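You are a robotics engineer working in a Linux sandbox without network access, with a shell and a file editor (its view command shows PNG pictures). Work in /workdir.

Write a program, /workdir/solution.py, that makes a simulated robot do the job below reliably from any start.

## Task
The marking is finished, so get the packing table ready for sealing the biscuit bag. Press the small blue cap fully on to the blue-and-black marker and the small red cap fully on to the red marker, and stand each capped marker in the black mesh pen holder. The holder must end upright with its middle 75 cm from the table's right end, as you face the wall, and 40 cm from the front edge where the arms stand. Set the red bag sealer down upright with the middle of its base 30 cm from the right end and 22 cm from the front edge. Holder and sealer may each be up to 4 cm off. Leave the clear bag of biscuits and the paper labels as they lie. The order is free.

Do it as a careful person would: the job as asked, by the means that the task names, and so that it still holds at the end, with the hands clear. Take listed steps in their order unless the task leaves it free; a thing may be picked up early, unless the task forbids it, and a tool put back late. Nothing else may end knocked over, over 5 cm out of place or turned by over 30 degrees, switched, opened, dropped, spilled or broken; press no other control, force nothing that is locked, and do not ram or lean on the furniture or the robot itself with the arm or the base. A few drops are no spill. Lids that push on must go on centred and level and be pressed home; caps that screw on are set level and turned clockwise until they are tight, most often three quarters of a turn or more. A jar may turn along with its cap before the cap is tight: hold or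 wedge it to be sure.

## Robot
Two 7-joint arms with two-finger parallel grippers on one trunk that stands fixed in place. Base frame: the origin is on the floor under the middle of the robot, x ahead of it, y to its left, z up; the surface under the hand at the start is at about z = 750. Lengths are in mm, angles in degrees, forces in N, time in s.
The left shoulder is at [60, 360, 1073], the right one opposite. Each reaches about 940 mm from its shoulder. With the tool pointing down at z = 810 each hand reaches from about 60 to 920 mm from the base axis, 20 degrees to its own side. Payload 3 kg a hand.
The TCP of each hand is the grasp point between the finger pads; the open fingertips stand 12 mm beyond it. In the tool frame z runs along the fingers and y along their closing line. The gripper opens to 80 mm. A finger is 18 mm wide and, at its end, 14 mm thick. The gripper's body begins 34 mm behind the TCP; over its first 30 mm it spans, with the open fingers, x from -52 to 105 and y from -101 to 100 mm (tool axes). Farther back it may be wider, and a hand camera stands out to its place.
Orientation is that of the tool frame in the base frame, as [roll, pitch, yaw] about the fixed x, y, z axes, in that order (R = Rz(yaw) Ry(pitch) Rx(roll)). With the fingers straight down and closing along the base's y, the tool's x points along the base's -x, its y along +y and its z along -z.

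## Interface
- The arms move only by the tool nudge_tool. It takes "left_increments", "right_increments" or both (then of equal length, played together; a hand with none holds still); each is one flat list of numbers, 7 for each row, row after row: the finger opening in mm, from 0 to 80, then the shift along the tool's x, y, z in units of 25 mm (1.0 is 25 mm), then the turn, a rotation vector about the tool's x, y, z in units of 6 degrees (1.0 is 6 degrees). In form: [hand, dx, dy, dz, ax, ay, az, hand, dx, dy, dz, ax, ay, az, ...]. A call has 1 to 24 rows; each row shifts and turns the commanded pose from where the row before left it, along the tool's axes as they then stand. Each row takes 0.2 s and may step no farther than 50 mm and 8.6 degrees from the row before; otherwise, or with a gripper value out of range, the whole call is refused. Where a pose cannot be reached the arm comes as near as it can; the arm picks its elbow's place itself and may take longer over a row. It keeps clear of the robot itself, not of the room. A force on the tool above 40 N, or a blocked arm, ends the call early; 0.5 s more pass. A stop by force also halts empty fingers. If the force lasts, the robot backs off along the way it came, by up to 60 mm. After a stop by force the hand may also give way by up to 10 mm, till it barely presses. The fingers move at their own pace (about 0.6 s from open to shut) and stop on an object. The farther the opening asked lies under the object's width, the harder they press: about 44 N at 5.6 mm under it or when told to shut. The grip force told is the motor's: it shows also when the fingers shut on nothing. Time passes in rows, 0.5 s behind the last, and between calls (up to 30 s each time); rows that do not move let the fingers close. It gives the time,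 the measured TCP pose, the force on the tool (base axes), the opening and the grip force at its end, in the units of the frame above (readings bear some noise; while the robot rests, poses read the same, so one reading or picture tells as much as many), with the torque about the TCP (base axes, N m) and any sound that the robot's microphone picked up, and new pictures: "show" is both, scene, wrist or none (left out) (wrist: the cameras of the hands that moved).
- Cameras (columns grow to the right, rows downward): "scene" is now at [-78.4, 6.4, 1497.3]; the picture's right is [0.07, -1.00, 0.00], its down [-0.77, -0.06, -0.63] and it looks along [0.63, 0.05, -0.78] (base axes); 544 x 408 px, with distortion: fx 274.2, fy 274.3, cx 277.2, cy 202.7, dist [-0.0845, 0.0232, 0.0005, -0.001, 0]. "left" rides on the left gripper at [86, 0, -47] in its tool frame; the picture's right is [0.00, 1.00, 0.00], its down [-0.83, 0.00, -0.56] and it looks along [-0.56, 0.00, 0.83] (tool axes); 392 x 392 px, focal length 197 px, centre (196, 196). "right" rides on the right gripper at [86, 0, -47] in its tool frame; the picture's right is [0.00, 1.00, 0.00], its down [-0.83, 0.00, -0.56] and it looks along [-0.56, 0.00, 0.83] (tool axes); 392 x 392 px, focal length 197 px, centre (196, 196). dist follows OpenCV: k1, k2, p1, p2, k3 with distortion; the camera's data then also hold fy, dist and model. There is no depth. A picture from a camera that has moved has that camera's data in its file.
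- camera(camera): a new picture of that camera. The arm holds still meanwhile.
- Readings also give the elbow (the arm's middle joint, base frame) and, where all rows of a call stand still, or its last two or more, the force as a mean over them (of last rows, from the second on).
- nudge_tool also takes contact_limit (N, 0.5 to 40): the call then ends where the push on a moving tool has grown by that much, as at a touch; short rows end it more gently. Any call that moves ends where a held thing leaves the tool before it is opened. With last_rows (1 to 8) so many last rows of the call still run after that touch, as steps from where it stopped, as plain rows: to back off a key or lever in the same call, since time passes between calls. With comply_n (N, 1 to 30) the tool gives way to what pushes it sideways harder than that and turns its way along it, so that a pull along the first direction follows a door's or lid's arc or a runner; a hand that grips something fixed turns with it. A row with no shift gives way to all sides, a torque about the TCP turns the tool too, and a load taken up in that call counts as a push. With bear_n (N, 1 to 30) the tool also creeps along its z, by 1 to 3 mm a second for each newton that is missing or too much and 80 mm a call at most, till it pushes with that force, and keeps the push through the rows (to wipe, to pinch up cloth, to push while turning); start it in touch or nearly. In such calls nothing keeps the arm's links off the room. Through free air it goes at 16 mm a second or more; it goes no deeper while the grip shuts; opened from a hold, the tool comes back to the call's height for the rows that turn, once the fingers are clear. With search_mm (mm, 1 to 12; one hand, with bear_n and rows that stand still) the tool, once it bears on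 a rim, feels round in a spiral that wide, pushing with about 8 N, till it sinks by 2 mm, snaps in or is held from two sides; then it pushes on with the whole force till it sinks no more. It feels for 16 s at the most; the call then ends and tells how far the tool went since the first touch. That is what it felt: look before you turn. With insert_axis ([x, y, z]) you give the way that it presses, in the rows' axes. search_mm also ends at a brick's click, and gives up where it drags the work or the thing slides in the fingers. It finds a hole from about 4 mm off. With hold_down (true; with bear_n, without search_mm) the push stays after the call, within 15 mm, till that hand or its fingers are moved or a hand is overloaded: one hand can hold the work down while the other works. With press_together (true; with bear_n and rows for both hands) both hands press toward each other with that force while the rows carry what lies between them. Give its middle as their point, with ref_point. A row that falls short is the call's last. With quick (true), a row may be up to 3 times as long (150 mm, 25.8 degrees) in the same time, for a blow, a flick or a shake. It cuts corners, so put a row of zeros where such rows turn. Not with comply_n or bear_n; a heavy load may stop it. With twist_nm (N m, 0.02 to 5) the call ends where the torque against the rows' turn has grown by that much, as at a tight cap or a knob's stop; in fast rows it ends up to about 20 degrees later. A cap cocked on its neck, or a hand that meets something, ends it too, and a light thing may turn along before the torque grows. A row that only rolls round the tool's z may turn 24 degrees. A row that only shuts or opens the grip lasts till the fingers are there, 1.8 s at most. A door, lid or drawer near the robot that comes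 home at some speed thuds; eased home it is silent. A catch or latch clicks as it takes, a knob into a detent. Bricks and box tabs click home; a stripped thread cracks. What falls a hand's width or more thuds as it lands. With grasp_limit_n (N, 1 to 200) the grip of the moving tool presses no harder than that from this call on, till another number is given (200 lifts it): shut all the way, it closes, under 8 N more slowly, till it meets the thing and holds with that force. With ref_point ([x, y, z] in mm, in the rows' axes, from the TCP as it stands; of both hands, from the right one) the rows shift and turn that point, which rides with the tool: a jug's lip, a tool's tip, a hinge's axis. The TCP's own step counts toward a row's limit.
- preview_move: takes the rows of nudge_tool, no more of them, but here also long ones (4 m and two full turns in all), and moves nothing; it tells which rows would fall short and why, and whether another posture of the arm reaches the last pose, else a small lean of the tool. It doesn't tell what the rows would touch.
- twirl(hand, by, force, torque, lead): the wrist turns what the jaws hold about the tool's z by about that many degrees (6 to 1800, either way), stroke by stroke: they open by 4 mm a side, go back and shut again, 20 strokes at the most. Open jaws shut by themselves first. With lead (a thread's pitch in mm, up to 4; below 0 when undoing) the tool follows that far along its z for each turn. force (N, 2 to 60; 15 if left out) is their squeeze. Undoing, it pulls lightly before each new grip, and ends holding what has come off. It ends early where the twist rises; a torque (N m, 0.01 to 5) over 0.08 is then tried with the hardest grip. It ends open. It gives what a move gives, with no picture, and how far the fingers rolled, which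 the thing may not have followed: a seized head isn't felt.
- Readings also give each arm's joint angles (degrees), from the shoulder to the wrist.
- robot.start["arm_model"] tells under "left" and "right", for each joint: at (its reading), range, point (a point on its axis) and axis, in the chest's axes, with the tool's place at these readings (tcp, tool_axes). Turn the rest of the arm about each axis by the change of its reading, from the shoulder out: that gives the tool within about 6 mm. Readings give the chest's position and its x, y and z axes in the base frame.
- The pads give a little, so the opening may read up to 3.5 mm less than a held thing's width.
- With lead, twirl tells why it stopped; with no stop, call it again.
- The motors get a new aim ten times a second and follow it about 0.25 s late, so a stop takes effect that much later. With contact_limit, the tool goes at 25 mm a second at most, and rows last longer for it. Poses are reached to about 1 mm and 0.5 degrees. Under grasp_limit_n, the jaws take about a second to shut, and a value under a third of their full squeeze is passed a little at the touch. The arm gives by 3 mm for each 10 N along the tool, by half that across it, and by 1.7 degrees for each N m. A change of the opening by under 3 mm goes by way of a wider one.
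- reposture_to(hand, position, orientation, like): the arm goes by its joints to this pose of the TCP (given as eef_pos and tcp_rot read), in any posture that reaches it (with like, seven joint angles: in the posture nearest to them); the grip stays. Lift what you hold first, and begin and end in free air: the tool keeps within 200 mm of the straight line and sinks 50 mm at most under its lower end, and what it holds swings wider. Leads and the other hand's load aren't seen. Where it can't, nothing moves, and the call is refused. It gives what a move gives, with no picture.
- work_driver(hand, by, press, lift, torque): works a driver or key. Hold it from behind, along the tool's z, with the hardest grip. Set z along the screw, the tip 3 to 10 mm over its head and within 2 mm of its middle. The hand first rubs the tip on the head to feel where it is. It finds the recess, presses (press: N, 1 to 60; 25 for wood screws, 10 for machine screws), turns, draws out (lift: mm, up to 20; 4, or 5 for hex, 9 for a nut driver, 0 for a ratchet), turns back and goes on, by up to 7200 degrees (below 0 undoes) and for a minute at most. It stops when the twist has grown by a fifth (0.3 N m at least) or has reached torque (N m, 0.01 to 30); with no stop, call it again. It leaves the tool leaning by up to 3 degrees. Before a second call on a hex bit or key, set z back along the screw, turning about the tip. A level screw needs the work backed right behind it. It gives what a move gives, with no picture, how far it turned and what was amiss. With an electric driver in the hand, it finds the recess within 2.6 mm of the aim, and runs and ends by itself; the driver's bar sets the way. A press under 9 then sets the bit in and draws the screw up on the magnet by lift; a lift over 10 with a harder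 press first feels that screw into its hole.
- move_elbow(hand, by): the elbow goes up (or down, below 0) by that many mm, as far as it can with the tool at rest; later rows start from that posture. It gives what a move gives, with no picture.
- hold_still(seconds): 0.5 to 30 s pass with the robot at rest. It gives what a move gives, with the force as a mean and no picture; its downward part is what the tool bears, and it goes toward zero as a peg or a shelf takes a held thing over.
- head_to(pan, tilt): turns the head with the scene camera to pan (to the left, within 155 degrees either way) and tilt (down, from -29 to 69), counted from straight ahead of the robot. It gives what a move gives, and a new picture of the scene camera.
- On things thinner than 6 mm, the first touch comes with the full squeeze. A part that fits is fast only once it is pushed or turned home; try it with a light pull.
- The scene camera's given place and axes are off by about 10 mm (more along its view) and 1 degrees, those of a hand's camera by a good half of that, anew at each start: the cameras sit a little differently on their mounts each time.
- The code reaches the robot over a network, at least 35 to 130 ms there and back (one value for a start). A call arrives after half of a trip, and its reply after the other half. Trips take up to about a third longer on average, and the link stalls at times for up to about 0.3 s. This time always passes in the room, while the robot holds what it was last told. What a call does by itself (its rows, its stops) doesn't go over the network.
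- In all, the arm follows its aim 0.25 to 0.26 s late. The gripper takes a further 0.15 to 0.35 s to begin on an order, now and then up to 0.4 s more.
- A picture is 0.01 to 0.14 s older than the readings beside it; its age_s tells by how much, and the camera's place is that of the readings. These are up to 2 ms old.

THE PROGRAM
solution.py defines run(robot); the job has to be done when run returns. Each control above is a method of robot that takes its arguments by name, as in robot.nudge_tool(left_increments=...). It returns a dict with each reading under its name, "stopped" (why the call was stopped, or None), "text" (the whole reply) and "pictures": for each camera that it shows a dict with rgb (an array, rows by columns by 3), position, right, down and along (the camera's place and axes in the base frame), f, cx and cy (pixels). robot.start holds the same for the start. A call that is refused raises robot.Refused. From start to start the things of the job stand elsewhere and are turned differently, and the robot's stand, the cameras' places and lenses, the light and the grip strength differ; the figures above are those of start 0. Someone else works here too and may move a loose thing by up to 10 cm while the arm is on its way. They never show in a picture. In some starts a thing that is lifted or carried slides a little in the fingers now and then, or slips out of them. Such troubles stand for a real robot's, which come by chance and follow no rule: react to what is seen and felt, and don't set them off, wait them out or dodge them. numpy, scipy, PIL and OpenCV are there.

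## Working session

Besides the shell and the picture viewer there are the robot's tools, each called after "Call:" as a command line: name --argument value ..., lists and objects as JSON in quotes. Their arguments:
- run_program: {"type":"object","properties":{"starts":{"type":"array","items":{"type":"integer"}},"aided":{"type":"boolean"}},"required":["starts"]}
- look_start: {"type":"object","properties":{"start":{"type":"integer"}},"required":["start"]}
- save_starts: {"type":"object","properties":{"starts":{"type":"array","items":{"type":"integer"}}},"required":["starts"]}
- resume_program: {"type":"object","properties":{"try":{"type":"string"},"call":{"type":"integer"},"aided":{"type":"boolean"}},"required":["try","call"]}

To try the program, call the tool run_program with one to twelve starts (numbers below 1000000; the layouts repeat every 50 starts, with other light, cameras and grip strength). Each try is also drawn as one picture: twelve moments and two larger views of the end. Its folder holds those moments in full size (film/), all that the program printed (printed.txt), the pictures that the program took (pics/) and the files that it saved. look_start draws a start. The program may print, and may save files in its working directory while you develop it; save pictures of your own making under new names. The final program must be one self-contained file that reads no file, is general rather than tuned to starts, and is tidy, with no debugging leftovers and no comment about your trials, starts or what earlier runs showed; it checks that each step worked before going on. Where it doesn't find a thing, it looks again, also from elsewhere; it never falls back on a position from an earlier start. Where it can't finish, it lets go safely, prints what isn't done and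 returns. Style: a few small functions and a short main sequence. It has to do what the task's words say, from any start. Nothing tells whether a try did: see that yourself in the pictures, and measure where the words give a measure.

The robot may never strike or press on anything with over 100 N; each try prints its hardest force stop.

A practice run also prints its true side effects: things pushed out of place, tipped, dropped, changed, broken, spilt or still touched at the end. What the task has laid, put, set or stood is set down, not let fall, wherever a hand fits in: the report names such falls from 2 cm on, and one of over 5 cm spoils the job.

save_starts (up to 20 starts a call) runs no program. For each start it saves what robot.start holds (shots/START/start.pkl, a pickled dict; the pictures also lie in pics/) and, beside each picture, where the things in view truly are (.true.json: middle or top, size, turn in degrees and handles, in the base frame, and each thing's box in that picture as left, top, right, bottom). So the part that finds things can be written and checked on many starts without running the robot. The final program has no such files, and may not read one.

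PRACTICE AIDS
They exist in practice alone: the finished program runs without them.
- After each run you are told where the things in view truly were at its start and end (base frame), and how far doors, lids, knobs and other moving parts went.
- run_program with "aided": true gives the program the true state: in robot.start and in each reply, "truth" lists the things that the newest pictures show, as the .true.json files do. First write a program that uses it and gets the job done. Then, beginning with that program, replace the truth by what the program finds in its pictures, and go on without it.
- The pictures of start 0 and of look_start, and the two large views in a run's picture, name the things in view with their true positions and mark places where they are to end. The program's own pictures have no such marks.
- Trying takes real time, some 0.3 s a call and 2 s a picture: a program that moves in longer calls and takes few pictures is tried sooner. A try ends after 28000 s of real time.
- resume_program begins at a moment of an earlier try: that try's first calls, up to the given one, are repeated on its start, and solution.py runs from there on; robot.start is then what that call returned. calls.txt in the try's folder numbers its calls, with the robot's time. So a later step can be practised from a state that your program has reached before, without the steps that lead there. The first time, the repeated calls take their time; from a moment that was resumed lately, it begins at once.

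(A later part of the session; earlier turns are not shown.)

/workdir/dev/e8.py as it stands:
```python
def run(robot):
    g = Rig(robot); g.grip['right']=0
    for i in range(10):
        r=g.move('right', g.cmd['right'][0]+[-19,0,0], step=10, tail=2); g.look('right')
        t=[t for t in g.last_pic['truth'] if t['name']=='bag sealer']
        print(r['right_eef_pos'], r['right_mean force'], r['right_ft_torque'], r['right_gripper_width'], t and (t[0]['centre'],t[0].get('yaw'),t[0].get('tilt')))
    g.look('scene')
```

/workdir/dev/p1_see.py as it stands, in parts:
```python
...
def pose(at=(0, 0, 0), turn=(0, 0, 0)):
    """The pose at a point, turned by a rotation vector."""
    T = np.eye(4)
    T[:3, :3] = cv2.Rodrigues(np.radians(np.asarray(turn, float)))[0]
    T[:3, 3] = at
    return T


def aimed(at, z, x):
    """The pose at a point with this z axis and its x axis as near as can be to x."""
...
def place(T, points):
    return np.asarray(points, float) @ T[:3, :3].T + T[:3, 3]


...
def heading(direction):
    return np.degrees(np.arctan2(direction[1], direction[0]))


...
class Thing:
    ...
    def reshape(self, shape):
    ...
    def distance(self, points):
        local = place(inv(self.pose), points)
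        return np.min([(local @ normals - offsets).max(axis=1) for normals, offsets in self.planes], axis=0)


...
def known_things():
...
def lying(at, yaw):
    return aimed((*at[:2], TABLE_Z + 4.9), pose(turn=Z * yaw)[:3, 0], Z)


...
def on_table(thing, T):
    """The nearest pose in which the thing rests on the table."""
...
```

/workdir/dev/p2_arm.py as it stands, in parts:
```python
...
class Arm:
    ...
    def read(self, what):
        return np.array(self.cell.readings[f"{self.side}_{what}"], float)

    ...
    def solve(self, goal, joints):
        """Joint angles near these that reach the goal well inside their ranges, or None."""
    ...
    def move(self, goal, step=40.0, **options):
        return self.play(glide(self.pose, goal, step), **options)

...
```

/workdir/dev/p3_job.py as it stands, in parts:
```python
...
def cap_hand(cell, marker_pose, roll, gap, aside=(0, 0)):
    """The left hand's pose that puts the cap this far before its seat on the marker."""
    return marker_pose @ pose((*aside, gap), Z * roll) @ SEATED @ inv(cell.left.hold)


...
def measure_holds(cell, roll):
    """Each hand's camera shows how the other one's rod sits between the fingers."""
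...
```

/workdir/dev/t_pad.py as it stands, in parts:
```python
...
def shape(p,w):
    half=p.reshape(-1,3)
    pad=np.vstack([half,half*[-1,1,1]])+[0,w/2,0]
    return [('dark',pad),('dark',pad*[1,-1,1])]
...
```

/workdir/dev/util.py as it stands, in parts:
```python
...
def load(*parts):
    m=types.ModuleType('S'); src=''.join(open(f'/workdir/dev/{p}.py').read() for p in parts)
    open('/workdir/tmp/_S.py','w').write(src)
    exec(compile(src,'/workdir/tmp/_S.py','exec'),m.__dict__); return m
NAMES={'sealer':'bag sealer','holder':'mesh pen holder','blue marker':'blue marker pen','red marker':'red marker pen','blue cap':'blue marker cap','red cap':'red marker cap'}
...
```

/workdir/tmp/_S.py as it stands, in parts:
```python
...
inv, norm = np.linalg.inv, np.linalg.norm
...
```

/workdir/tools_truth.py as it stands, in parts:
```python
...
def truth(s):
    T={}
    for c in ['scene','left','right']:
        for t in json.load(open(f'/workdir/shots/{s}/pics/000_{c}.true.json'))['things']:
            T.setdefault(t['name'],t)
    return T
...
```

```bash
cd /workdir; cat dev/p3_job.py; echo ------; cat dev/tail.py; echo -----; cat dev/build.sh
```

```text
# ---------------------------------------------------------------- the table as the robot knows it

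# Places, yaws and pitches from which each hand looks over the table: first, and then if something is missing.
LOOKOUTS = ({"right": [((470, -430, 1110), 0, -30), ((620, -270, 1130), 0, -12)],
             "left": [((600, 100, 1110), -20, -12), ((470, 290, 1100), 0, -22)]},
            {"right": [((600, -480, 1110), -20, -10), ((700, -150, 1110), 30, -10), ((480, -200, 1110), 60, -15)],
             "left": [((660, 400, 1110), 20, -10), ((720, 160, 1110), -30, -10), ((450, 200, 1100), -60, -15)]})
WORK = ("sealer", "holder", "blue marker", "red marker", "blue cap", "red cap")


class Cell:
    """The robot, its latest readings, and what it knows of the table."""

    def __init__(self, robot):
        self.robot, self.readings, self.snapped = robot, robot.start, False
        self.things, self.table, self.views = known_things(), None, []
        self.left, self.right = Arm(self, "left"), Arm(self, "right")

    def call(self, control, **arguments):
        self.readings = getattr(self.robot, control)(**arguments)
        self.snapped |= any("heard" in line and "snap" in line for line in self.readings["text"].splitlines())
        return self.readings

    def obstacles(self):
        return [thing for thing in self.things.values() if thing.pose is not None]

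    def stowed(self):
        return [thing for thing in self.things.values() if thing.in_holder is not None]

    def goal(self, thing):
        return place(self.table, (*GOALS[thing.name], 0))

    def put(self, thing, T):
        thing.pose = T
        for marker in self.stowed() if thing.kind == "holder" else []:
            marker.pose = None if T is None else T @ marker.in_holder

    def update(self, thing, views):
        """Find a thing in these views; returns whether it was found."""
        others = [other for other in self.obstacles() if other is not thing and other.name in WORK]
        T = find(thing, views, self.table, others)
        if T is not None:
            self.put(thing, T)
        return T is not None


def shows_in_holder(cell, marker, views):
    """Whether a marker's colour shows above the holder; if so, the marker is entered as standing in it."""
    holder = cell.things["holder"].pose
    tops = [top for view in views for top, _ in blobs(view, marker.colour, TABLE_Z + 122, (30, 600))
            if holder is not None and norm(top[:2] - holder[:2, 3]) < 70]
    if tops and marker.in_holder is None:
        top = max(tops, key=lambda top: norm(top[:2] - holder[:2, 3]))
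        lean = top - holder[:3, 3]
        marker.in_holder = inv(holder) @ aimed(top - lean / norm(lean) * CAP_SEAT, lean, X)
        cell.put(cell.things["holder"], holder)
    return bool(tops)


def locate(cell, thing):
    """Look for a thing in the latest views of the table; returns whether it is accounted for."""
    views = cell.views
    if thing in (cell.left.load, cell.right.load):
        return True
    if thing.kind == "cap" and cell.things[f"{thing.colour} marker"].capped:
        thing.pose = None
        return True
    if thing.in_holder is not None:
        if shows_in_holder(cell, thing, views):
            return True
        thing.pose = thing.in_holder = None
    if not cell.update(thing, views):
        return thing.kind == "marker" and thing.capped and shows_in_holder(cell, thing, views)
    if thing.kind == "marker":
        thing.set_capped(shows_colour(views, thing.colour, place(thing.pose, np.outer(range(47, 66, 2), Z))) > 0.4)
    return True


def survey(cell):
    """Look over the table until its corner and everything on it are found. A hand that holds something waits."""
    cell.views, missing = [], WORK
    for lookouts in LOOKOUTS:
        for arm in sorted((cell.right, cell.left), key=lambda arm: arm.load is None):
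            if arm.load and lookouts is LOOKOUTS[0]:
                stand_by(arm)
            else:
                lay_down(arm)
                cell.views += look_from(arm, lookouts[arm.side])
        if cell.table is None:
            cell.table = cell.things["wall"].pose = find_table(cell.views)
            cell.things["bag"].pose = None if cell.table is None else find_biscuits(cell.views, cell.table)
        if cell.table is not None:
            missing = [name for name in WORK if not locate(cell, cell.things[name])]
            if cell.left.load or cell.right.load:
                missing = [name for name in missing if cell.things[name].pose is None]
        if not missing:
            return
    for name in missing:
        cell.put(cell.things[name], None)
    if "sealer" in missing or "holder" in missing:
        raise Setback("not found: " + ", ".join(missing))


def look_from(arm, lookouts):
    pictures = []
    arm.opening = OPEN
    for at, yaw, pitch in lookouts:
        arm.reach([[hand_down(at + shift, yaw, pitch)] for shift in (0 * Z, 60 * Z, -90 * X, 200 * Y * arm.outward)])
        pictures.append(arm.snap())
    if arm.mount is arm.given:
        arm.calibrate(pictures)
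    return [arm.view(picture) for picture in pictures]


def stand_by(arm):
    """Take the arm out of the other one's way; with a thing in the hand it stays low."""
    arm.reach([[hand_down((x, y * arm.outward, z), yaw * arm.outward)] for z, y, x, yaw
               in product((815, 900, 1100) if arm.load else (1100,), (400, 470), (520, 450), (-45, 0))])


def free_spots(cell):
    """Points of the table between the arms, first those on bare table, far from things and from the front edge."""
    spots = place(cell.table, box(range(120, 301, 30), range(330, 841, 30), (0,)))
    gaps = np.min([thing.distance(spots) for thing in cell.obstacles()], axis=0)
    costs = (abs(spots[:, 1] + 40) / 5 - np.minimum(gaps, 120) - np.minimum(place(inv(cell.table), spots)[:, 0], 200) / 2
             + 400 * clutter(cell.views, spots[:, None] + grid((72, 4), (72, 4), (0, 1))))
    return spots[np.argsort(costs)[:30]]


# ---------------------------------------------------------------- picking up and setting down

HOVER, LIFT = 70.0, 18.0
JAWS = {"marker": 21.0, "cap": 28.0, "holder": 34.0, "sealer": 72.0}


def tilted(T, pitches):
    return [T @ pose(turn=Y * pitch) for pitch in pitches]


def across(T, along, yaw, pitch):
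    """The hand's pose for gripping a lying rod at this point along it, with the fingertips just off the table."""
    height = FINGERTIP * np.cos(np.radians(pitch)) + 8 * abs(np.sin(np.radians(pitch))) + 0.3
    return hand_down((*place(T, Z * along)[:2], TABLE_Z + height), heading(T[:2, 2]) + yaw, pitch)


def grasps(thing, only_to_move=False):
    """Poses of the hand for taking a thing from the table, such that it can be worked with or only be moved."""
    T = thing.pose
    if thing.kind == "holder":
        walls = [T @ hand_down(place(pose(turn=Z * wall), (0, 38, HOLDER_RIM - 12)), wall + flip)
                 for wall, flip in product((0, 90, 180, 270), (0, 180))]
        return [G for wall in walls for G in tilted(wall, (0, 15, -15, 30, -30, 45))]
    if thing.kind == "sealer":
        top = T @ SEALER_ARM @ pose(Z * 206.5)
        sides = [aimed(top[:3, 3], -Z, T[:3, 0] * sign) for sign in (1, -1)]
        faces = [aimed(top[:3, 3], -top[:3, 2], T[:3, 1] * sign) for sign in (1, -1)]
        return [G for grip in sides + faces for G in tilted(grip, (0, 15, -15, 30, -30, 45, -45))]
    if not is_lying(T):
        return [hand_down((*T[:2, 3], TABLE_Z + 22), yaw, pitch)
                for yaw, pitch in product(range(0, 360, 20), (0, 12, -15, -30))]
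    if only_to_move:
        return [across(T, along, yaw, pitch) for along, yaw, pitch
                in product((0, -30, 30) if thing.kind == "marker" else (0,), (0, 180), (0, 12, -20, -40))]
    if thing.kind == "cap":
        return [across(T, -5, 180, pitch) for pitch in (-42, -32)]
    if thing.capped:
        return [across(T, CAP_SEAT + 3, 0, pitch) for pitch in (-42, -32)]
    return [across(T, along, 0, pitch) for along, pitch in product((0, -18), (0, 12, -12, -24))]


def awkwardness(arm, G):
    outward = (G[:3, 3] - arm.shoulder)[:2]
    return (norm(turn_between(hand_down(G[:3, 3], heading(outward)), G)) / 6
            + np.degrees(np.arccos(min(1, -G[2, 2]))) + norm(outward) / 20)


def sight(arm, thing):
    """Find a thing again from where the hand is now, and return the view."""
    view = arm.look()
    if not arm.cell.update(thing, [view]):
        arm.cell.put(thing, None)
        raise Setback(f"the {thing.name} is not where it was")
    return view


def approach(arm, thing, only_to_move, onward):
    """Bring the hand over a thing and look at it from there; returns the pose at which to grasp it, and the view."""
    for _ in range(4):
        options = sorted(grasps(thing, only_to_move), key=lambda G: awkwardness(arm, G) + apart(G, thing.pose) / 4)
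        planned = options[arm.reach([[raised(G, HOVER), G, *onward(G)] for G in options], [thing])]
        view = sight(arm, thing)
        miss, grasp = min(((apart(G, planned) + norm(turn_between(G, planned)), G)
                           for G in grasps(thing, only_to_move)), key=lambda pair: pair[0])
        if miss < 14:
            return grasp, view
    raise Setback(f"the {thing.name} does not stay put")


def ease_aside(arm, grasp, view):
    """Slide a lying rod away from something flat beside it, such as the sealer's cord, that is in a finger's way."""
    def in_the_way(side):
        strip = place(grasp, box(range(-30, 31, 3), range(8 * side, 60 * side, 2 * side), (0,)))
        strip[:, 2] = TABLE_Z
        return clutter([view], strip)

    arm.set_fingers(JAWS["marker"])
    arm.move(raised(grasp, 5), 2)
    arm.set_fingers(0)
    arm.move(arm.pose @ pose(Y * 28 * min((1, -1), key=in_the_way)), 3, contact_limit=5)


def pick(arm, thing, only_to_move=False, onward=lambda G: []):
    """Grasp a thing on the table and lift it a little. onward gives poses that the hand must then be able to reach."""
    if thing.pose is None:
        raise Setback(f"the {thing.name} was not found")
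    arm.opening = JAWS[thing.kind]
    grasp, view = approach(arm, thing, only_to_move, onward)
    arm.settle(raised(grasp, 28), 0.8)
    if not arm.move(grasp, 3, contact_limit=3):
        arm.settle(grasp, 0.9)
    short = arm.pose[2, 3] - grasp[2, 3]
    width = arm.set_fingers(0) if short < 2.2 else 0
    if not 0.5 * thing.width < width < 1.1 * thing.width + 1.6:
        if is_lying(thing.pose) and (2.2 <= short < 7 or width > thing.width):
            ease_aside(arm, grasp, view)
        let_go(arm)
        arm.cell.put(thing, None)
        raise Setback(f"the {thing.name} was missed")
    arm.load, arm.taken_at, arm.hold = thing, arm.pose, inv(arm.pose) @ thing.pose
    if thing.kind in ("cap", "marker"):
        arm.hold = centred(arm.hold)
    arm.cell.put(thing, None)
    arm.move(raised(arm.pose, LIFT), 8)


def centred(hold):
    """Closing fingers bring a rod to lie midway between them; its y axis is taken along their closing line."""
    axis = hold[:3, 2] * [1, 0, 1]
    return aimed(hold[:3, 3] * [1, 0, 1], axis, np.cross(Y, axis))


def let_go(arm):
    """Open the fingers and draw the hand up."""
    thing, arm.load = arm.load, None
    if thing:
        arm.cell.put(thing, arm.pose @ arm.hold)
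    arm.set_fingers(min(OPEN, arm.read("gripper_width") + (30 if arm.read("gripper_width") > 15 else 16)))
    arm.move(raised(arm.pose, HOVER), 20)


def touch_down(arm, goal, force):
    """Lower the load until it rests, which is expected at the goal; returns how much higher it did."""
    if arm.pose[2, 3] < goal[2, 3] + 30 or not arm.move(raised(goal, 12), 4, contact_limit=force):
        arm.move(raised(goal, -16), 1.5, contact_limit=force)
    return arm.pose[2, 3] - goal[2, 3]


def set_down(arm, spots, turns):
    """Set the load down as it was picked up, on the first of these points of the table and turns that can be done."""
    thing = arm.load
    T = arm.taken_at @ arm.hold
    lowest = place(T, np.vstack([solid for _, solid in thing.shape]))[:, 2].min()
    goals = [pose(spot, Z * turn) @ pose((*-T[:2, 3], -lowest if thing.kind in ("cap", "marker") else -TABLE_Z))
             @ arm.taken_at for spot, turn in product(spots, turns)]
    goal = goals[arm.reach([[raised(G, LIFT), G] for G in goals], step=25)]
    touch_down(arm, goal, 6 if thing.kind == "sealer" else 2.5)
    let_go(arm)


def lay_down(arm):
    """Empty the hand: a big thing is set down where it is, a small one on a free spot."""
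    if arm.load and arm.load.kind in ("cap", "marker"):
        set_down(arm, free_spots(arm.cell)[:12], (0, 45, -45, 90, -90))
    elif arm.load:
        touch_down(arm, raised(arm.pose, arm.taken_at[2, 3] - arm.pose[2, 3]), 6)
        let_go(arm)


def carry(cell, thing, spots):
    """Carry the holder or the sealer to the first of these points of the table that can be done."""
    arm = cell.left if thing.kind == "holder" else cell.right
    if arm.load is not thing:
        lay_down(arm)
        stand_by(arm.other)
        pick(arm, thing, onward=lambda G: [raised(G, 45), raised(pose(spots[0] - thing.pose[:3, 3]) @ G, 45)])
    set_down(arm, spots, (0, 20, -20, 45, -45, 90, -90))
    sight(arm, thing)


def make_handy(arm, thing):
    """Move a rod that the arm cannot take as it lies to a better place, or else move its big neighbour away."""
    cell = arm.cell
    for helper in (arm, arm.other):
        lay_down(helper)
        stand_by(helper.other)
        try:
            before = thing.pose
            pick(helper, thing, only_to_move=True)
        except NoWay:
            continue
        spots = free_spots(cell)[:12]
        turn = heading(spots[0] - arm.shoulder) + 180 * thing.capped - heading(before[:2, 2])
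        return set_down(helper, spots, turn + np.array([0, 25, -25, 50, -50]))
    big = min((cell.things["holder"], cell.things["sealer"]), key=lambda big: big.distance(thing.pose[None, :3, 3]))
    away = heading(big.pose[:3, 3] - thing.pose[:3, 3])
    spots = [big.pose[:3, 3] + pose(turn=Z * (away + turn))[:3, 0] * 110 for turn in (0, 40, -40, 80, -80)]
    return carry(cell, big, sorted(spots, key=lambda spot: max(0, norm(spot[:2]) - 820)))


def fetch(arm, thing):
    """Have a marker or a cap in this hand, gripped so that it can be worked with."""
    for _ in range(3):
        if arm.load is thing:
            return
        lay_down(arm)
        stand_by(arm.other)
        try:
            pick(arm, thing)
        except NoWay:
            make_handy(arm, thing)
    if arm.load is not thing:
        raise Setback(f"the {thing.name} cannot be reached")


# ---------------------------------------------------------------- capping and standing a marker

STAND_OFF = 44.0
# Sideways shifts with which the cap is offered, in the marker's frame; both are measured anew at each (0, 0).
OFFERS = ((0, 0), (0, 2), (0, -2), (0, 0), (1.8, 1), (-1.8, -1), (1.8, -1), (-1.8, 1), (0, 0), (0, 3.8), (0, -3.8))


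def cap_hand(cell, marker_pose, roll, gap, aside=(0, 0)):
    """The left hand's pose that puts the cap this far before its seat on the marker."""
    return marker_pose @ pose((*aside, gap), Z * roll) @ SEATED @ inv(cell.left.hold)


def meet(cell):
    """Bring marker and cap face to face, low over free table, the hands crossed; returns the roll between them."""
    left, right = cell.left, cell.right
    for margin, height, spot, roll in product((25, 8), (85, 150), free_spots(cell), (90, -90)):
        T = aimed(spot + Z * height, Y + Z, Z)
        mine = T @ inv(right.hold)
        way = [cap_hand(cell, T, roll, *at) for at in ((STAND_OFF + 30,), side_view(roll), (STAND_OFF,), (-10,))]
        if (right.can_do([mine, mine @ pose(Z * -50)], margin, 25, [left])
                and left.can_do(way, margin, 10, [right])):
            left.reach([way])
            right.reach([[mine]])
            return roll
    raise NoWay("no room to bring the hands together")


def side_view(roll):
    return 32, (-36, 30 * np.sign(roll))


def measure_holds(cell, roll):
    """Each hand's camera shows how the other one's rod sits between the fingers."""
    left, right = cell.left, cell.right
    marker_views = []
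    for at in (side_view(roll), (STAND_OFF,)):
        left.move(cap_hand(cell, right.pose @ right.hold, roll, *at))
        own = left.look()
        marker_views.append(own.relative_to(right.pose))
    cap_views = [view.relative_to(left.pose) for view in (own, right.look())]
    for arm, views in ((right, marker_views), (left, cap_views)):
        before = arm.hold
        arm.hold = find_hold(arm.load.shape, views, arm.hold, 10)
        DBG('hold', arm, before)


def gap_left(cell):
    """How far the cap still is from its seat."""
    return (inv(cell.right.pose @ cell.right.hold) @ cell.left.pose @ cell.left.hold)[2, 3] - CAP_SEAT


def press_cap_on(cell, roll):
    """Feel the tip into the cap and press until it snaps home; returns whether it did."""
    left, right = cell.left, cell.right
    cell.snapped = False
    for aside in OFFERS:
        if aside == (0, 0):
            measure_holds(cell, roll)
        marker = right.pose @ right.hold
        left.settle(cap_hand(cell, marker, roll, 30, aside))
        if not left.move(cap_hand(cell, marker, roll, 16, aside), 2, contact_limit=3) or gap_left(cell) < 19:
            for force in (13, 10):
                left.move(cap_hand(cell, marker, roll, -14, aside), 2, contact_limit=force)
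                DBG('press', left, aside, gap_left(cell), cell.snapped)
                if cell.snapped and abs(left.read("force") @ marker[:3, 2]) > 8:
                    break
        if cell.snapped:
            left.move(pose(marker[:3, 2] * abs(left.read("force") @ marker[:3, 2]) / 3) @ left.pose)
            return True
        DBG('miss', left, aside, gap_left(cell))
        left.move(cap_hand(cell, marker, roll, 34, aside), 8)
    return False


def cap_marker(cell, marker, cap):
    """Put a marker's cap on, and leave the marker hanging by its cap from the left hand."""
    left, right = cell.left, cell.right
    while not (right.load is marker and left.load is cap):
        fetch(right, marker)
        fetch(left, cap)
    stand_by(right)
    if not press_cap_on(cell, meet(cell)):
        left.hold = left.hold @ pose(turn=Y * 180 * is_lying(left.taken_at @ left.hold))
        for arm in (left, right):
            lay_down(arm)
            stand_by(arm)
        raise Setback(f"the {cap.name} did not go on")
    marker.set_capped(True)
    right.load = None
    left.load, left.hold = marker, centred(inv(left.pose) @ right.pose @ right.hold)
    right.set_fingers(26)
    right.move(right.pose @ pose(Z * -50))


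def ways_in(cell):
    """For each free corner of the holder: poses of the marker above the rim, and leaning in that corner."""
    left, holder = cell.left, cell.things["holder"].pose
    toward = left.shoulder - holder[:3, 3]
    feet = [holder @ pose(turn=Z * corner) @ pose((21, 0, HOLDER_FLOOR + 0.8), Y * 11) for corner in range(45, 360, 90)]
    feet = [T for T in feet if all(apart(T @ pose(Z * TIP), other.pose) > 30 for other in cell.stowed())]
    for slant, foot in product((0, 16), sorted(feet, key=lambda T: -T[:2, 2] @ toward[:2])):
        above = pose(turn=np.cross(Z, toward) / norm(toward[:2]) * slant) @ foot
        above[:3, 3] = foot[:3, 3] + Z * 108
        ways = [[T @ pose(Z * TIP, Z * roll) for T in (above, foot)] for roll in range(0, 360, 30)]
        yield from sorted(ways, key=lambda way: awkwardness(left, way[1] @ inv(left.hold)))


def stand_marker(cell, marker):
    """Lower the marker that hangs from the left hand into the holder and let it go."""
    left, holder = cell.left, cell.things["holder"]
    for _ in range(4):
        ways = list(ways_in(cell))
        way = ways[left.reach([[T @ inv(left.hold) for T in way] for way in ways], [holder])]
        before, hold = holder.pose, left.hold
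        view = sight(left, holder)
        left.hold = find_hold(marker.shape, [view.relative_to(left.pose)], left.hold, 2)
        DBG('hold', left, hold)
        if apart(before, holder.pose) > 10:
            continue
        above, goal = (pose(holder.pose[:3, 3] - before[:3, 3]) @ T @ inv(left.hold) for T in way)
        left.settle(above, 2)
        if touch_down(left, goal, 2) < 14:
            marker.in_holder = inv(holder.pose) @ left.pose @ left.hold
            let_go(left)
            if not shows_in_holder(cell, marker, [left.look()]):
                raise Setback(f"the {marker.name} is not seen in the holder")
            return
        left.move(above)
    raise Setback(f"the {marker.name} did not go into the holder")


# ---------------------------------------------------------------- the job

def do(cell, thing):
    if thing.kind != "marker":
        return carry(cell, thing, [cell.goal(thing)])
    if thing.capped:
        fetch(cell.left, thing)
    else:
        cap_marker(cell, thing, cell.things[f"{thing.colour} cap"])
    stand_by(cell.right)
    return stand_marker(cell, thing)


def undone(cell):
    """The things that are not yet as they should be, in the order of the work."""
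    def in_place(thing):
        if thing.kind == "marker":
            return thing.in_holder is not None
        return thing.pose is not None and norm(thing.pose[:3, 3] - cell.goal(thing)) < 22

    things = [cell.things[name] for name in ("holder", "blue marker", "red marker", "sealer")]
    return [thing for thing in things if not in_place(thing)]


def run(robot):
    cell = Cell(robot)
    DBG('cell', cell)
    tries = Counter()
    for _ in range(24):
        try:
            survey(cell)
            work = [thing for thing in undone(cell) if tries[thing] < 7]
            if not work:
                break
            for thing in sorted(work, key=lambda thing: thing not in (cell.left.load, cell.right.load)):
                tries[thing] += 1
                do(cell, thing)
        except (Setback, robot.Refused) as setback:
            DBG('setback', cell.left, setback)
    for arm in (cell.left, cell.right):
        if arm.load:
            lay_down(arm)
            stand_by(arm)
    left_over = ", ".join(thing.name for thing in undone(cell))
    print(f"Not done: {left_over}." if left_over else "The table is ready.")
------


# ---------------------------------------------------------------- development only
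import pickle as _pickle, time as _time, traceback as _tb
np.set_printoptions(precision=1, suppress=True, linewidth=170)
_run = run
WATCH = True


class _Spy:
    def __init__(self, robot):
        self._r, self.start, self.Refused, self.log = robot, robot.start, robot.Refused, []
        self.truth = {t["name"]: t for t in robot.start.get("truth", [])}

    cell, last = None, {}

    def watch(self, kw, reply):
        for arm in (self.cell.left, self.cell.right):
            if arm.load and arm.side + "_increments" in kw:
                tr = {t["name"]: t for t in self._r.camera(camera=arm.side).get("truth") or []}
                t = tr.get(_NAMES[arm.load.name])
                tool = pose(reply[arm.side + "_eef_pos"], Rotation.from_euler("xyz", reply[arm.side + "_tcp_rot"], True).as_rotvec(True))
                if t:
                    p = place(inv(tool), t["centre"])
                    key = arm.side, arm.load.name
                    ref = self.last.get(key, place(arm.hold, Z * {"holder": 46, "sealer": 39}.get(arm.load.kind, 0)))
                    if norm(p - ref) > (2.2 if arm.load.kind in ("cap", "marker") else 7):
                        print(len(self.log), "SLID", key, ref, "->", p, "w", reply[arm.side + "_gripper_width"], "z", round(tool[2, 3]), "down", -tool[2, :3], t.get("tilt"))
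                        ref = p
                    self.last[key] = ref

    def __getattr__(self, name):
        def call(**kw):
            try:
                reply = getattr(self._r, name)(**kw)
            except self.Refused as e:
                self.log.append((name, kw, str(e)))
                raise
            self.log.append((name, kw, dict(reply)))
            for t in reply.get("truth") or []:
                self.truth[t["name"]] = t
            if WATCH and name == "nudge_tool" and self.cell and self.truth and type(self._r).__name__ != "Replay":
                self.watch(kw, reply)
            if reply.get("stopped") and "as much as was asked" not in reply["stopped"]:
                print(len(self.log), "STOP", reply["stopped"])
            heard = [l for l in reply.get("text", "").splitlines() if "heard" in l and "snap" not in l]
            if heard:
                print(len(self.log), heard)
            return reply
        return call


def run(robot):
    global SPY
    SPY = _Spy(robot)
    t0 = _time.process_time()
    try:
        _run(SPY)
    except Exception as e:
        print(len(SPY.log), "EXC", repr(e), ">".join(f"{x.name}" for x in _tb.extract_tb(e.__traceback__)[2:]), _tb.extract_tb(e.__traceback__)[-1].lineno)
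        for cam in ("left", "right", "scene"):
            SPY.camera(camera=cam)
    _pickle.dump((dict(robot.start), SPY.log), open("log.pkl", "wb"))
    print("calls", len(SPY.log), "pics", sum(n == "camera" for n, _, _ in SPY.log), "cpu", round(_time.process_time() - t0))


_NAMES = {'sealer': 'bag sealer', 'holder': 'mesh pen holder', 'blue marker': 'blue marker pen', 'red marker': 'red marker pen', 'blue cap': 'blue marker cap', 'red cap': 'red marker cap'}


def DBG(tag, arm, *a):
    n = len(SPY.log)
    if tag == 'cell':
        SPY.cell = arm
    elif tag == 'hold':
        t = SPY.truth.get(_NAMES[arm.load.name])
        d, T = inv(a[0]) @ arm.hold, arm.pose @ arm.hold
        print(n, 'hold', arm.load.name, 'd', d[[0, 2], 3], round(turn_between(np.eye(4), d)[1], 1), *find_hold.dbg,
              *(('err', (T[:3, 3] - t['centre']) @ T[:3, :3]) if t else ()))
    elif tag == 'setback':
        print(n, 'SETBACK', a[0], '>'.join(x.name for x in _tb.extract_tb(a[0].__traceback__)[1:]))
    else:
        print(n, tag, *[round(x, 1) if isinstance(x, float) else x for x in a], 'F', arm.read('force') @ arm.pose[:3, :3])
-----
cd /workdir; cat dev/p1_see.py dev/p2_arm.py dev/p3_job.py dev/tail.py > solution.py; python -m pyflakes solution.py 2>/dev/null | head; python -c "import solution"
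```

```bash
cd /workdir; cat dev/kin.py; cat dev/util.py; cat tools_truth.py; cat dev/replay.py; ls runs
```

```text
"""kinematic dry run of the planner: python kin.py first last [shift]"""
from util import *
from scipy.spatial.transform import Rotation as Rot
import traceback
S=load('p1_see','p2_arm','p3_job'); S.DBG=lambda *a:None
class Fake:
    class Refused(Exception): pass
    def __init__(f,s):
        f.start=pickle.load(open(f'/workdir/shots/{s}/start.pkl','rb')); f.r=dict(f.start); f.r['text']='heard: snap'; f.rows=0
    def nudge_tool(f,**kw):
        f.r=dict(f.r)
        for arm in (f.cell.left,f.cell.right):
            rows=kw.get(arm.side+'_increments')
            if not rows: continue
            T=arm.pose; q=arm.read('joint angles')
            for row in np.reshape(rows,(-1,7)):
                assert S.norm(row[1:4])*25<=50.01 and S.norm(row[4:])*6<=8.6,row
                T=T@S.pose(row[1:4]*25,row[4:]*6); q2=arm.solve(T,q); f.rows+=1
                if q2 is None: f.bad.append((arm.side,T[:3,3].round(),q.round())); q2=q
                q=q2
            h=arm.side
            f.r[h+'_eef_pos']=T[:3,3]; f.r[h+'_tcp_rot']=Rot.from_matrix(T[:3,:3]).as_euler('xyz',True); f.r[h+'_joint angles']=q
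            w=row[0]
            if w==0:
                near=[t for t in f.cell.things.values() if t.pose is not None and t.name in S.WORK]
                if arm.other.load: near=[t for t in near if t.kind=='cap'] or [arm.other.load]
                w=arm.load.width if arm.load else min(near,key=lambda t:t.distance(T[None,:3,3])[0] if t.pose is not None else 0).width
            f.r[h+'_gripper_width']=w
        return f.r
    def camera(f,camera): return {'pictures':{camera:None}}
def world(s,rng,shift):
    T=truth(s); c=np.array(T['packing table']['top'])-[340,670,0]
    W={'table':S.pose(c),'bag':S.pose(c+[194,618,0])}
    for n in ('sealer','holder'):
        t=T[NAMES[n]]; W[n]=S.pose((*t['centre'][:2],750),S.Z*t['yaw'])
    W['red marker']=S.lying(c+[185,420,0],0); W['blue marker']=S.lying(c+[55,750,0],180)
    W['red cap']=S.aimed(c+[220,470,13.5],-S.Z,S.X); W['blue cap']=S.aimed(c+[250,770,13.5],-S.Z,S.X)
    note=''
    if shift:
        th=S.known_things()
        for n in W:
            if n in th: th[n].pose=W[n]
        n=rng.choice(S.WORK)
        while True:
            a=rng.uniform(0,6.3); d=np.array([np.cos(a),np.sin(a),0])*rng.uniform(.5,1)*shift
            P=S.pose(W[n][:3,3]+d,S.Z*rng.uniform(-30,30))@S.pose(-W[n][:3,3])@W[n]
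            pts=S.place(P,th[n].filling)
            if P[0,3]-c[0]>40 and all(th[m].distance(pts).min()>15 for m in W if m not in (n,'table')): break
        W[n]=P; note=f'{n} {d[:2].round()}'
    return W,note
def dry(s,shift=0,seed=0,edit=None):
    W,note=world(s,np.random.default_rng(s+100*seed),shift)
    if edit: note=edit(W,np.random.default_rng(s+100*seed))
    f=Fake(s); f.bad=[]; notes=[]
    Cell=S.Cell
    def cell(robot): f.cell=Cell(robot); return f.cell
    S.Cell=cell
    S.find=lambda th,*a:th.pose if th.pose is not None else W[th.name]
    S.find_table=lambda v:W['table']; S.find_biscuits=lambda *a:W['bag']
    S.Arm.view=lambda *a:None; S.Arm.calibrate=lambda *a:None; S.measure_hold=lambda *a:True
    S.touch_down=lambda arm,goal,force:(arm.move(goal),0)[1]
    S.gap_left=lambda c:0
    S.stands_in_holder=lambda *a:True
    meet=S.meet
    def m(cell,*a):
        r=meet(cell,*a); notes.append(((cell.right.pose@cell.right.hold)[:3,3]-W['table'][:3,3]).round().astype(int).tolist()); return r
    S.meet=m
    S.print=lambda *a:notes.append(' '.join(map(str,a)))
    t0=time.time()
    try: S.run(f); res='ok'
    except S.Setback as e: res='FAIL '+str(e)+' '+'>'.join(x.name for x in traceback.extract_tb(e.__traceback__)[2:])
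    S.Cell=Cell; S.meet=meet
    print(s,note,res,notes,f.rows,f'{time.time()-t0:.0f}s',f.bad[:1] or '',flush=True)
if __name__=='__main__':
    a=[int(x) for x in sys.argv[1:]]+[0,0]
    for s in range(a[0],a[1]): dry(s,a[2],a[3])
import sys,pickle,glob,time,types,numpy as np,cv2
sys.path.insert(0,'/workdir')
from tools_truth import truth
np.set_printoptions(precision=1,suppress=True,linewidth=170)
def load(*parts):
    m=types.ModuleType('S'); src=''.join(open(f'/workdir/dev/{p}.py').read() for p in parts)
    open('/workdir/tmp/_S.py','w').write(src)
    exec(compile(src,'/workdir/tmp/_S.py','exec'),m.__dict__); return m
NAMES={'sealer':'bag sealer','holder':'mesh pen holder','blue marker':'blue marker pen','red marker':'red marker pen','blue cap':'blue marker cap','red cap':'red marker cap'}
def draw(S,view,pic,items,sc=2):
    im=cv2.resize((255*(pic['rgb']/255.)**.7).astype(np.uint8)[...,::-1],None,fx=sc,fy=sc,interpolation=cv2.INTER_CUBIC)
    for shape,T in items:
        for tint,pts,nr in S.outline(view,shape,T):
            for p in view.pixels(S.place(T,pts)): cv2.circle(im,tuple(int(v) for v in (p+.5)*sc),1,(0,255,0),-1)
    return im
def tile(ims,cols,out):
    h=max(i.shape[0] for i in ims); w=max(i.shape[1] for i in ims)
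    W=np.zeros((h*((len(ims)+cols-1)//cols),w*cols,3),np.uint8)
    for k,i in enumerate(ims): W[h*(k//cols):h*(k//cols)+i.shape[0],w*(k%cols):w*(k%cols)+i.shape[1]]=i
    cv2.imwrite(out,W)
import json,sys,pickle
def truth(s):
    T={}
    for c in ['scene','left','right']:
        for t in json.load(open(f'/workdir/shots/{s}/pics/000_{c}.true.json'))['things']:
            T.setdefault(t['name'],t)
    return T
if __name__=='__main__':
  for s in range(40):
    T=truth(s); d=pickle.load(open(f'shots/{s}/start.pkl','rb'))
    def f(n):
        t=T.get(n)
        if not t: return '   ---   '
        c=t.get('centre',t.get('top'))
        return f"{c[0]:.0f},{c[1]:.0f},{c[2]:.0f} y{t.get('yaw',0):.0f} t{t.get('tilt',0)}"
    print(s,'|',' | '.join(f(n) for n in ['packing table','mesh pen holder','bag sealer','blue marker pen','blue marker cap','red marker pen','red marker cap','chocolate tart','sticky label']))
  names=set()
  for s in range(40): 
    for n,t in truth(s).items(): names.add((n,str(t.get('size'))))
  print(sorted(names))
from util import *
class End(BaseException): pass
class Replay:
    class Refused(Exception): pass
    def __init__(s,run):
        s.start,s.log=pickle.load(open(run+'/log.pkl','rb')); s.n=0
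    def __getattr__(s,name):
        def call(**kw):
            if s.n>=len(s.log): raise End(f'log ends; next {name}')
            n,k,r=s.log[s.n]; s.n+=1
            if n!=name or set(k)!=set(kw): raise End(f'diverged at {s.n}: {n} {list(k)} vs {name} {list(kw)}')
            return r
        return call
def replay(run,patch=None):
    S=load('p1_see','p2_arm','p3_job','tail')
    if patch: patch(S)
    S.SPY=S._Spy(Replay(run))
    try: S._run(S.SPY)
    except End as e: print(e)
    return S
if __name__=='__main__': replay(sys.argv[1])
003_start9
004_start0
005_start0
006_start0
007_start0
008_start0
009_start0
009_start1
009_start4
010_start0
011_start0
012_start0
012_start12
012_start16
012_start2
012_start27
012_start37
012_start5
012_start9
013_start0
014_start0
015_start1
015_start2
015_start3
015_start4
015_start5
015_start6
015_start7
015_start8
016_start8
```

```bash
cd /workdir/dev; cat > kin.py <<'EOF'
"""kinematic dry run of the planner: python kin.py first last [shift seed lying]"""
from util import *
from scipy.spatial.transform import Rotation as Rot
import traceback
S=load('p1_see','p2_arm','p3_job')
class Fake:
    class Refused(Exception): pass
    def __init__(f,s,W):
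        f.start=pickle.load(open(f'/workdir/shots/{s}/start.pkl','rb')); f.r=dict(f.start); f.r['text']='heard: snap'; f.rows=0; f.W=W
    def nudge_tool(f,**kw):
        f.r=dict(f.r); f.r['stopped']=None
        for arm in (f.cell.left,f.cell.right):
            rows=kw.get(arm.side+'_increments')
            if not rows: continue
            T=arm.pose; q=arm.read('joint angles')
            for row in np.reshape(rows,(-1,7)):
                assert S.norm(row[1:4])*25<=50.01 and S.norm(row[4:])*6<=8.6,row
                T=T@S.pose(row[1:4]*25,row[4:]*6); q2=arm.solve(T,q); f.rows+=1
                if q2 is None: f.bad.append((arm.side,T[:3,3].round(),q.round(),traceback.extract_stack()[-5].name)); q2=q
                q=q2
            h=arm.side
            f.r[h+'_eef_pos']=T[:3,3]; f.r[h+'_tcp_rot']=Rot.from_matrix(T[:3,:3]).as_euler('xyz',True); f.r[h+'_joint angles']=q
            w=row[0]
            if w==0:
                near=[t for t in f.cell.things.values() if t.pose is not None and t.name in S.WORK]
                w=arm.load.width if arm.load else min(near,key=lambda t:t.distance(T[None,:3,3])[0]).width
            f.r[h+'_gripper_width']=w
        return f.r
    def camera(f,camera): return {'pictures':{camera:None}}
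def world(s,rng,shift,lying=0):
    T=truth(s); c=np.array(T['packing table']['top'])-[340,670,0]
    W={'table':S.pose(c),'bag':S.pose(c+[194,618,0])}
    for n in ('sealer','holder'):
        t=T[NAMES[n]]; W[n]=S.pose((*t['centre'][:2],750),S.Z*t['yaw'])
    W['red marker']=S.lying(c+[185,420,0],0); W['blue marker']=S.lying(c+[55,750,0],180)
    W['red cap']=S.aimed(c+[220,470,13.5],-S.Z,S.X); W['blue cap']=S.aimed(c+[250,770,13.5],-S.Z,S.X)
    note=''; capped=set()
    if shift:
        th=S.known_things()
        for n in W:
            if n in th: th[n].pose=W[n]
        n=rng.choice(S.WORK[2:] if lying else S.WORK)
        if lying and 'marker' in n and rng.random()<.6: capped.add(n)
        while True:
            a=rng.uniform(0,6.3); d=np.array([np.cos(a),np.sin(a),0])*rng.uniform(.5,1)*shift
            P=S.pose(W[n][:3,3]+d,S.Z*rng.uniform(-30,30))@S.pose(-W[n][:3,3])@W[n]
            if lying: P=S.lying(P[:3,3],rng.uniform(0,360))
            pts=S.place(P,th[n].filling)
            if P[0,3]-c[0]>40 and all(th[m].distance(pts).min()>15 for m in W if m not in (n,'table')): break
        W[n]=P; note=f'{n} {(P[:2,3]-c[:2]).round()} {S.heading(P[:2,2]):.0f} {capped or ""}'
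    return W,note,capped
def dry(s,shift=0,seed=0,lying=0):
    W,note,capped=world(s,np.random.default_rng(s+100*seed),shift,lying)
    f=Fake(s,W); f.bad=[]; notes=[]
    def dbg(tag,arm,*a):
        if tag=='cell': f.cell=arm
        if tag=='setback': notes.append(f"SB {a[0]} "+'>'.join(x.name for x in traceback.extract_tb(a[0].__traceback__)[1:]))
    S.DBG=dbg
    S.find=lambda th,*a:S.on_table(th,th.pose) if th.pose is not None else W[th.name]
    S.find_table=lambda v:W['table']; S.find_biscuits=lambda *a:W['bag']
    S.Arm.view=lambda *a:types.SimpleNamespace(relative_to=lambda T:None); S.Arm.calibrate=lambda *a:None
    S.find_hold=lambda shape,views,hold,give:hold
    S.touch_down=lambda arm,goal,force:(arm.move(goal),0)[1]
    S.shows_in_holder=lambda cell,m,v:m.in_holder is not None
    S.shows_colour=lambda v,c,p:float(f'{c} marker' in capped)
    S.clutter=lambda v,p:np.zeros(p.shape[:-2])
    def press(cell,roll):
        S.measure_holds(cell,roll); m=cell.right.pose@cell.right.hold
        cell.left.move(S.cap_hand(cell,m,roll,0)); notes.append((m[:3,3]-W['table'][:3,3]).round().astype(int).tolist()); return True
    S.press_cap_on=press
    if not hasattr(S,'_mh'): S._mh=S.make_handy
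    S.make_handy=lambda arm,th:(notes.append('handy '+th.name),S._mh(arm,th))
    S.print=lambda *a:notes.append(' '.join(map(str,a)))
    t0=time.time()
    try: S.run(f)
    except Exception as e: notes.append('EXC '+repr(e)+' '+'>'.join(f'{x.name}:{x.lineno}' for x in traceback.extract_tb(e.__traceback__)[2:]))
    print(s,note,notes[:6],notes[-1] if len(notes)>6 else '',f.rows,f'{time.time()-t0:.0f}s',f.bad[:1] or '',flush=True)
if __name__=='__main__':
    a=[int(x) for x in sys.argv[1:]]+[0,0,0]
    for s in range(a[0],a[1]): dry(s,a[2],a[3],a[4])
EOF
export OMP_NUM_THREADS=1 OPENBLAS_NUM_THREADS=1; timeout 500 python kin.py 0 6
```

```text
0  ['SB no room to bring the hands together do>cap_marker>meet', 'SB no room to bring the hands together do>cap_marker>meet', 'SB no room to bring the hands together do>cap_marker>meet', 'SB no room to bring the hands together do>cap_marker>meet', 'SB no room to bring the hands together do>cap_marker>meet', 'SB no room to bring the hands together do>cap_marker>meet'] Not done: blue marker, red marker. 519 138s 
1  ['SB no room to bring the hands together do>cap_marker>meet', 'SB no room to bring the hands together do>cap_marker>meet', 'SB no room to bring the hands together do>cap_marker>meet', 'SB no room to bring the hands together do>cap_marker>meet', 'SB no room to bring the hands together do>cap_marker>meet', 'SB no room to bring the hands together do>cap_marker>meet'] Not done: blue marker, red marker. 510 143s 
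2  ['SB no room to bring the hands together do>cap_marker>meet', 'SB no room to bring the hands together do>cap_marker>meet', 'SB no room to bring the hands together do>cap_marker>meet', 'SB no room to bring the hands together do>cap_marker>meet', 'SB no room to bring the hands together do>cap_marker>meet', 'SB no room to bring the hands together do>cap_marker>meet'] Not done: blue marker, red marker. 495 108s 
```

```bash
cd /workdir; grep -n "def meet" -A22 tmp/p3_015.py; grep -n "def cap_hand" -A6 tmp/p3_015.py; grep -n "def side_view" -A5 tmp/p3_015.py; cat dev/e8.py | head -60
```

```text
213:def meeting_places(cell):
214-    """Poses for the marker while it is capped: low over free table, its tip up and to the left."""
215-    spots = place(cell.table, box(range(130, 291, 40), range(400, 801, 50), (0,)))
216-    gaps = np.min([thing.distance(spots) for thing in cell.obstacles()], axis=0)
217-    costs = abs(spots[:, 1] + 40) / 4 - np.minimum(gaps, 120) - np.minimum(place(inv(cell.table), spots)[:, 0], 200) / 2
218-    return [aimed(spot + Z * height, Y + Z, Z) for height in (80, 150) for spot in spots[np.argsort(costs)[:25]]]
219-
220-
221-def cap_hand(cell, marker_pose, gap, roll, hold=None):
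222-    """The left hand's pose that puts the cap this far before its seat on the marker."""
223-    return marker_pose @ pose(Z * gap, Z * roll) @ SEATED @ inv(cell.left.hold if hold is None else hold)
224-
225-
226:def meet(cell, hold):
227-    """Bring the marker and the left hand face to face; returns the roll between them."""
228-    left, right = cell.left, cell.right
229-    for margin, T, roll in product((20, 6), meeting_places(cell), (90, -90)):
230-        way = [cap_hand(cell, T, gap, roll, hold) for gap in (STAND_OFF + 30, STAND_OFF, -10)]
231-        mine = T @ inv(right.hold)
232-        if (right.can_do([mine, mine @ pose(Z * -50)], margin, 30, [left])
233-                and left.can_do(way, margin, 30, [right])):
234-            left.reach([way])
235-            right.reach([[mine]])
236-            left.move(way[1])
237-            return roll
238-    raise Setback("no room to bring the hands together")
239-
240-
241-def measure_hold(arm, views):
242-    """Find how the rod sits between the fingers now; returns whether it was made out."""
243-    tool, shape = arm.pose, arm.load.shape
244-    T, share, count = fit(shape, views, tool @ arm.hold, (6, 0.5, 8, 0.3, 10, 0))
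245-    DBG('hold', arm, T, share, count)
246-    if share > 0.4:
247-        arm.hold = inv(tool) @ T
248-    return share > 0.4
221:def cap_hand(cell, marker_pose, gap, roll, hold=None):
222-    """The left hand's pose that puts the cap this far before its seat on the marker."""
223-    return marker_pose @ pose(Z * gap, Z * roll) @ SEATED @ inv(cell.left.hold if hold is None else hold)
224-
225-
226-def meet(cell, hold):
227-    """Bring the marker and the left hand face to face; returns the roll between them."""
def run(robot):
    g = Rig(robot); g.grip['right']=0
    for i in range(10):
        r=g.move('right', g.cmd['right'][0]+[-19,0,0], step=10, tail=2); g.look('right')
        t=[t for t in g.last_pic['truth'] if t['name']=='bag sealer']
        print(r['right_eef_pos'], r['right_mean force'], r['right_ft_torque'], r['right_gripper_width'], t and (t[0]['centre'],t[0].get('yaw'),t[0].get('tilt')))
    g.look('scene')
```

```bash
cd /workdir; cat dev/t_insp.py; cat dev/t_meas.py; grep -n "hold *=" tmp/p3_015.py; grep -n "def centred" -A6 tmp/p3_015.py;  grep -n "def pick" -A32 tmp/p3_015.py
```

```text
from replay import *
def collect(run):
    out=[]
    def patch(S):
        look=S.Arm.look; S.DBG=lambda *a:None; S.print=lambda *a:None
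        def lk(self):
            pic=self.snap(); c=self.cell
            if c.left.load and c.right.load:
                if not out or len(out[-1]['shots'])==6: out.append(dict(run=run,shots=[],colour=c.left.load.colour,hold={a.side:a.hold for a in (c.left,c.right)}))
                tool=S.camera_pose(pic)@S.inv(self.given)
                out[-1]['shots'].append(dict(side=self.side,pic=pic,cam=tool@self.mount,tool={a.side:a.pose for a in (c.left,c.right)},truth=dict(S.SPY.truth)))
            return self.view(pic)
        S.Arm.look=lk
    try: replay(run,patch)
    except Exception as e: print(repr(e))
    return out
if __name__=='__main__':
    D=[d for run in sorted(glob.glob(sys.argv[1])) for d in collect(run)]
    pickle.dump(D,open(sys.argv[2],'wb')); print(len(D))
from util import *
S=load('p1_see'); D=pickle.load(open(sys.argv[1],'rb')); ims=[]; rng=np.random.default_rng(0)
off=float(sys.argv[2]); show=[int(x) for x in sys.argv[3:]]
for i,d in enumerate(D):
    V=[]
    for s in d['shots']:
        v=S.View(s['pic'],s['cam']); v.pic=s['pic']; v.tool=s['tool']; v.side=s['side']
        o='right' if s['side']=='left' else 'left'
        v.hide([S.place(s['tool'][v.side],x) for x in S.finger_solids(9)])
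        near=S.place(S.inv(s['tool'][o]),s['cam'][:3,3])[1]>0
        v.hide([S.place(s['tool'][o],x) for x in S.finger_solids(9) if (x[:,1].mean()>0)==near])
        V.append(v)
    out=f"{i} {d['run'][-6:]} {d['colour']}"; H={}
    for side,shape,views,nm,z in (('right',S.marker_shape(d['colour']),[V[0],V[4]],' marker',60),('left',[(d['colour'],S.CAP)],[V[4],V[5]],' cap',13)):
        h0=d['hold'][side]; h=S.pose(rng.uniform(-1,1,3)*[off,0,off],S.Y*rng.uniform(-2,2)*off)@h0
        t0=time.time(); h=S.find_hold(shape,[v.relative_to(v.tool[side]) for v in views],h)
        if h is None: out+=f' | none {S.find_hold.dbg}'; H[side]=(shape,h0); continue
        H[side]=(shape,h); T=V[5].tool[side]@h; t=d['shots'][5]['truth'][NAMES[d['colour']+nm]]
        e=S.inv(h0)@h
        out+=f" | end {S.place(e,(0,0,z))-(0,0,z)} ang {S.turn_between(np.eye(4),e)[1]:.1f} err {(T[:3,3]-t['centre'])@T[:3,:3]} {S.find_hold.dbg[0]} {S.find_hold.dbg[1]}"
    print(out)
    if i in show:
        for v in (V[0],V[4],V[5]):
            im=draw(S,v,v.pic,[(H[k][0],v.tool[k]@H[k][1]) for k in H],3)
            p=(v.pixels(S.place(v.tool['left'],(0,0,45)))*3).astype(int).clip(250,392*3-250)
            ims.append(im[p[1]-250:p[1]+250,p[0]-200:p[0]+100] if v is V[0] else im[p[1]-250:p[1]+250,p[0]-150:p[0]+150])
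if ims: tile(ims,6,'tmp/f.png')
169:    arm.load, arm.hold = thing, inv(arm.pose) @ thing.pose
171:        arm.hold = aimed(arm.hold[:3, 3], arm.hold[:3, 2], X)
173:        arm.hold = centred(arm.hold)
221:def cap_hand(cell, marker_pose, gap, roll, hold=None):
247:        arm.hold = inv(tool) @ T
291:    left.load, left.hold = marker, left.hold @ inv(SEATED)
139:def centred(hold):
140-    """Closing fingers bring a rod to lie midway between them."""
141-    return aimed(hold[:3, 3] * [1, 0, 1], hold[:3, 2] * [1, 0, 1], hold[:3, 0] * [1, 0, 1])
142-
143-
144-def approach(arm, thing, onward):
145-    """Bring the hand over a thing and look at it from there; returns the pose at which to grasp it."""
156:def pick(arm, thing, lift, onward=lambda G: []):
157-    """Grasp a thing on the table and lift it. onward gives poses that the hand must be able to reach with it."""
158-    if thing.pose is None:
159-        raise Setback(f"the {thing.name} was not found")
160-    arm.opening = JAWS[thing.kind]
161-    grasp = approach(arm, thing, onward)
162-    arm.settle(raised(grasp, 28), 0.7)
163-    arm.move(grasp, 3, contact_limit=3)
164-    short = arm.pose[2, 3] - grasp[2, 3]
165-    width = arm.set_fingers(0) if short < 3 else 0
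166-    if not 0.5 * thing.width < width < 1.2 * thing.width + 3:
167-        let_go(arm, JAWS[thing.kind])
168-        raise Setback(f"the {thing.name} was missed")
169-    arm.load, arm.hold = thing, inv(arm.pose) @ thing.pose
170-    if thing.kind == "cap" and not is_lying(thing.pose):
171-        arm.hold = aimed(arm.hold[:3, 3], arm.hold[:3, 2], X)
172-    if thing.kind in ("cap", "marker"):
173-        arm.hold = centred(arm.hold)
174-    arm.cell.put(thing, None)
175-    arm.move(raised(arm.pose, lift), 10)
176-
177-
178-def let_go(arm, opening, rise=HOVER):
179-    """Open the fingers and draw the hand up."""
180-    thing, arm.load = arm.load, None
181-    if thing:
182-        arm.cell.put(thing, arm.pose @ arm.hold)
183-    arm.set_fingers(opening)
184-    arm.move(raised(arm.pose, rise), 20)
185-
186-
187-def touch_down(arm, goal, force):
188-    """Lower the load until it rests, which is expected at the goal; returns how much higher it did."""
```

```bash
cd /workdir; sed -n 250,300p tmp/p3_015.py
```

```text
def gap_left(cell):
    """How far the cap still is from its seat."""
    return (inv(cell.right.pose @ cell.right.hold) @ cell.left.pose @ cell.left.hold)[2, 3] - CAP_SEAT


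def press_cap_on(cell, roll):
    left, right = cell.left, cell.right

    def at(gap, aside=(0, 0)):
        return cap_hand(cell, right.pose @ right.hold @ pose((*aside, 0)), gap, roll)

    for aside, gap in (((-36, 30), 30), ((-36, -30), 30), ((0, 0), 40)):
        left.move(at(gap, aside))
        views = [left.look(), right.look()]
    for arm in (left, right):
        DBG('hold', arm, arm.pose @ arm.hold, 0, 0)
    for miss in [(0, 0)] + [pose(turn=Z * a)[:2, 0] * 2 for a in range(0, 360, 60)]:
        left.settle(at(30, miss), 0.5)
        cell.sounds = ""
        left.move(at(-4, miss), 2.5, contact_limit=4)
        DBG('touch', left, gap_left(cell))
        if gap_left(cell) < 9:
            left.move(at(-14, miss), 1.5, contact_limit=13)
            DBG('press', left, gap_left(cell), cell.sounds)
            if "snap" in cell.sounds:
                left.move(at(0, miss), 3)
                return
        left.move(at(32, miss), 8)
    raise Setback(f"the {left.load.name} did not go on")


def cap_marker(cell, marker, cap):
    """With the marker in the right hand, put its cap on and leave it hanging by the cap from the left hand."""
    left, right = cell.left, cell.right
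    stand_by(right)
    pick(left, cap, 40)
    press_cap_on(cell, meet(cell, left.hold))
    marker.capped = True
    marker.reshape(marker_shape(marker.colour, capped=True))
    right.load = None
    left.load, left.hold = marker, left.hold @ inv(SEATED)
    right.set_fingers(JAWS["marker"])
    right.move(right.pose @ pose(Z * -50))


def ways_in(cell):
    """For each free corner of the holder: poses of the marker above the rim, and leaning in that corner."""
    left, holder = cell.left, cell.things["holder"].pose
    taken = [thing.pose for thing in cell.things.values() if thing.in_holder is not None]
    toward = left.shoulder - holder[:3, 3]
```

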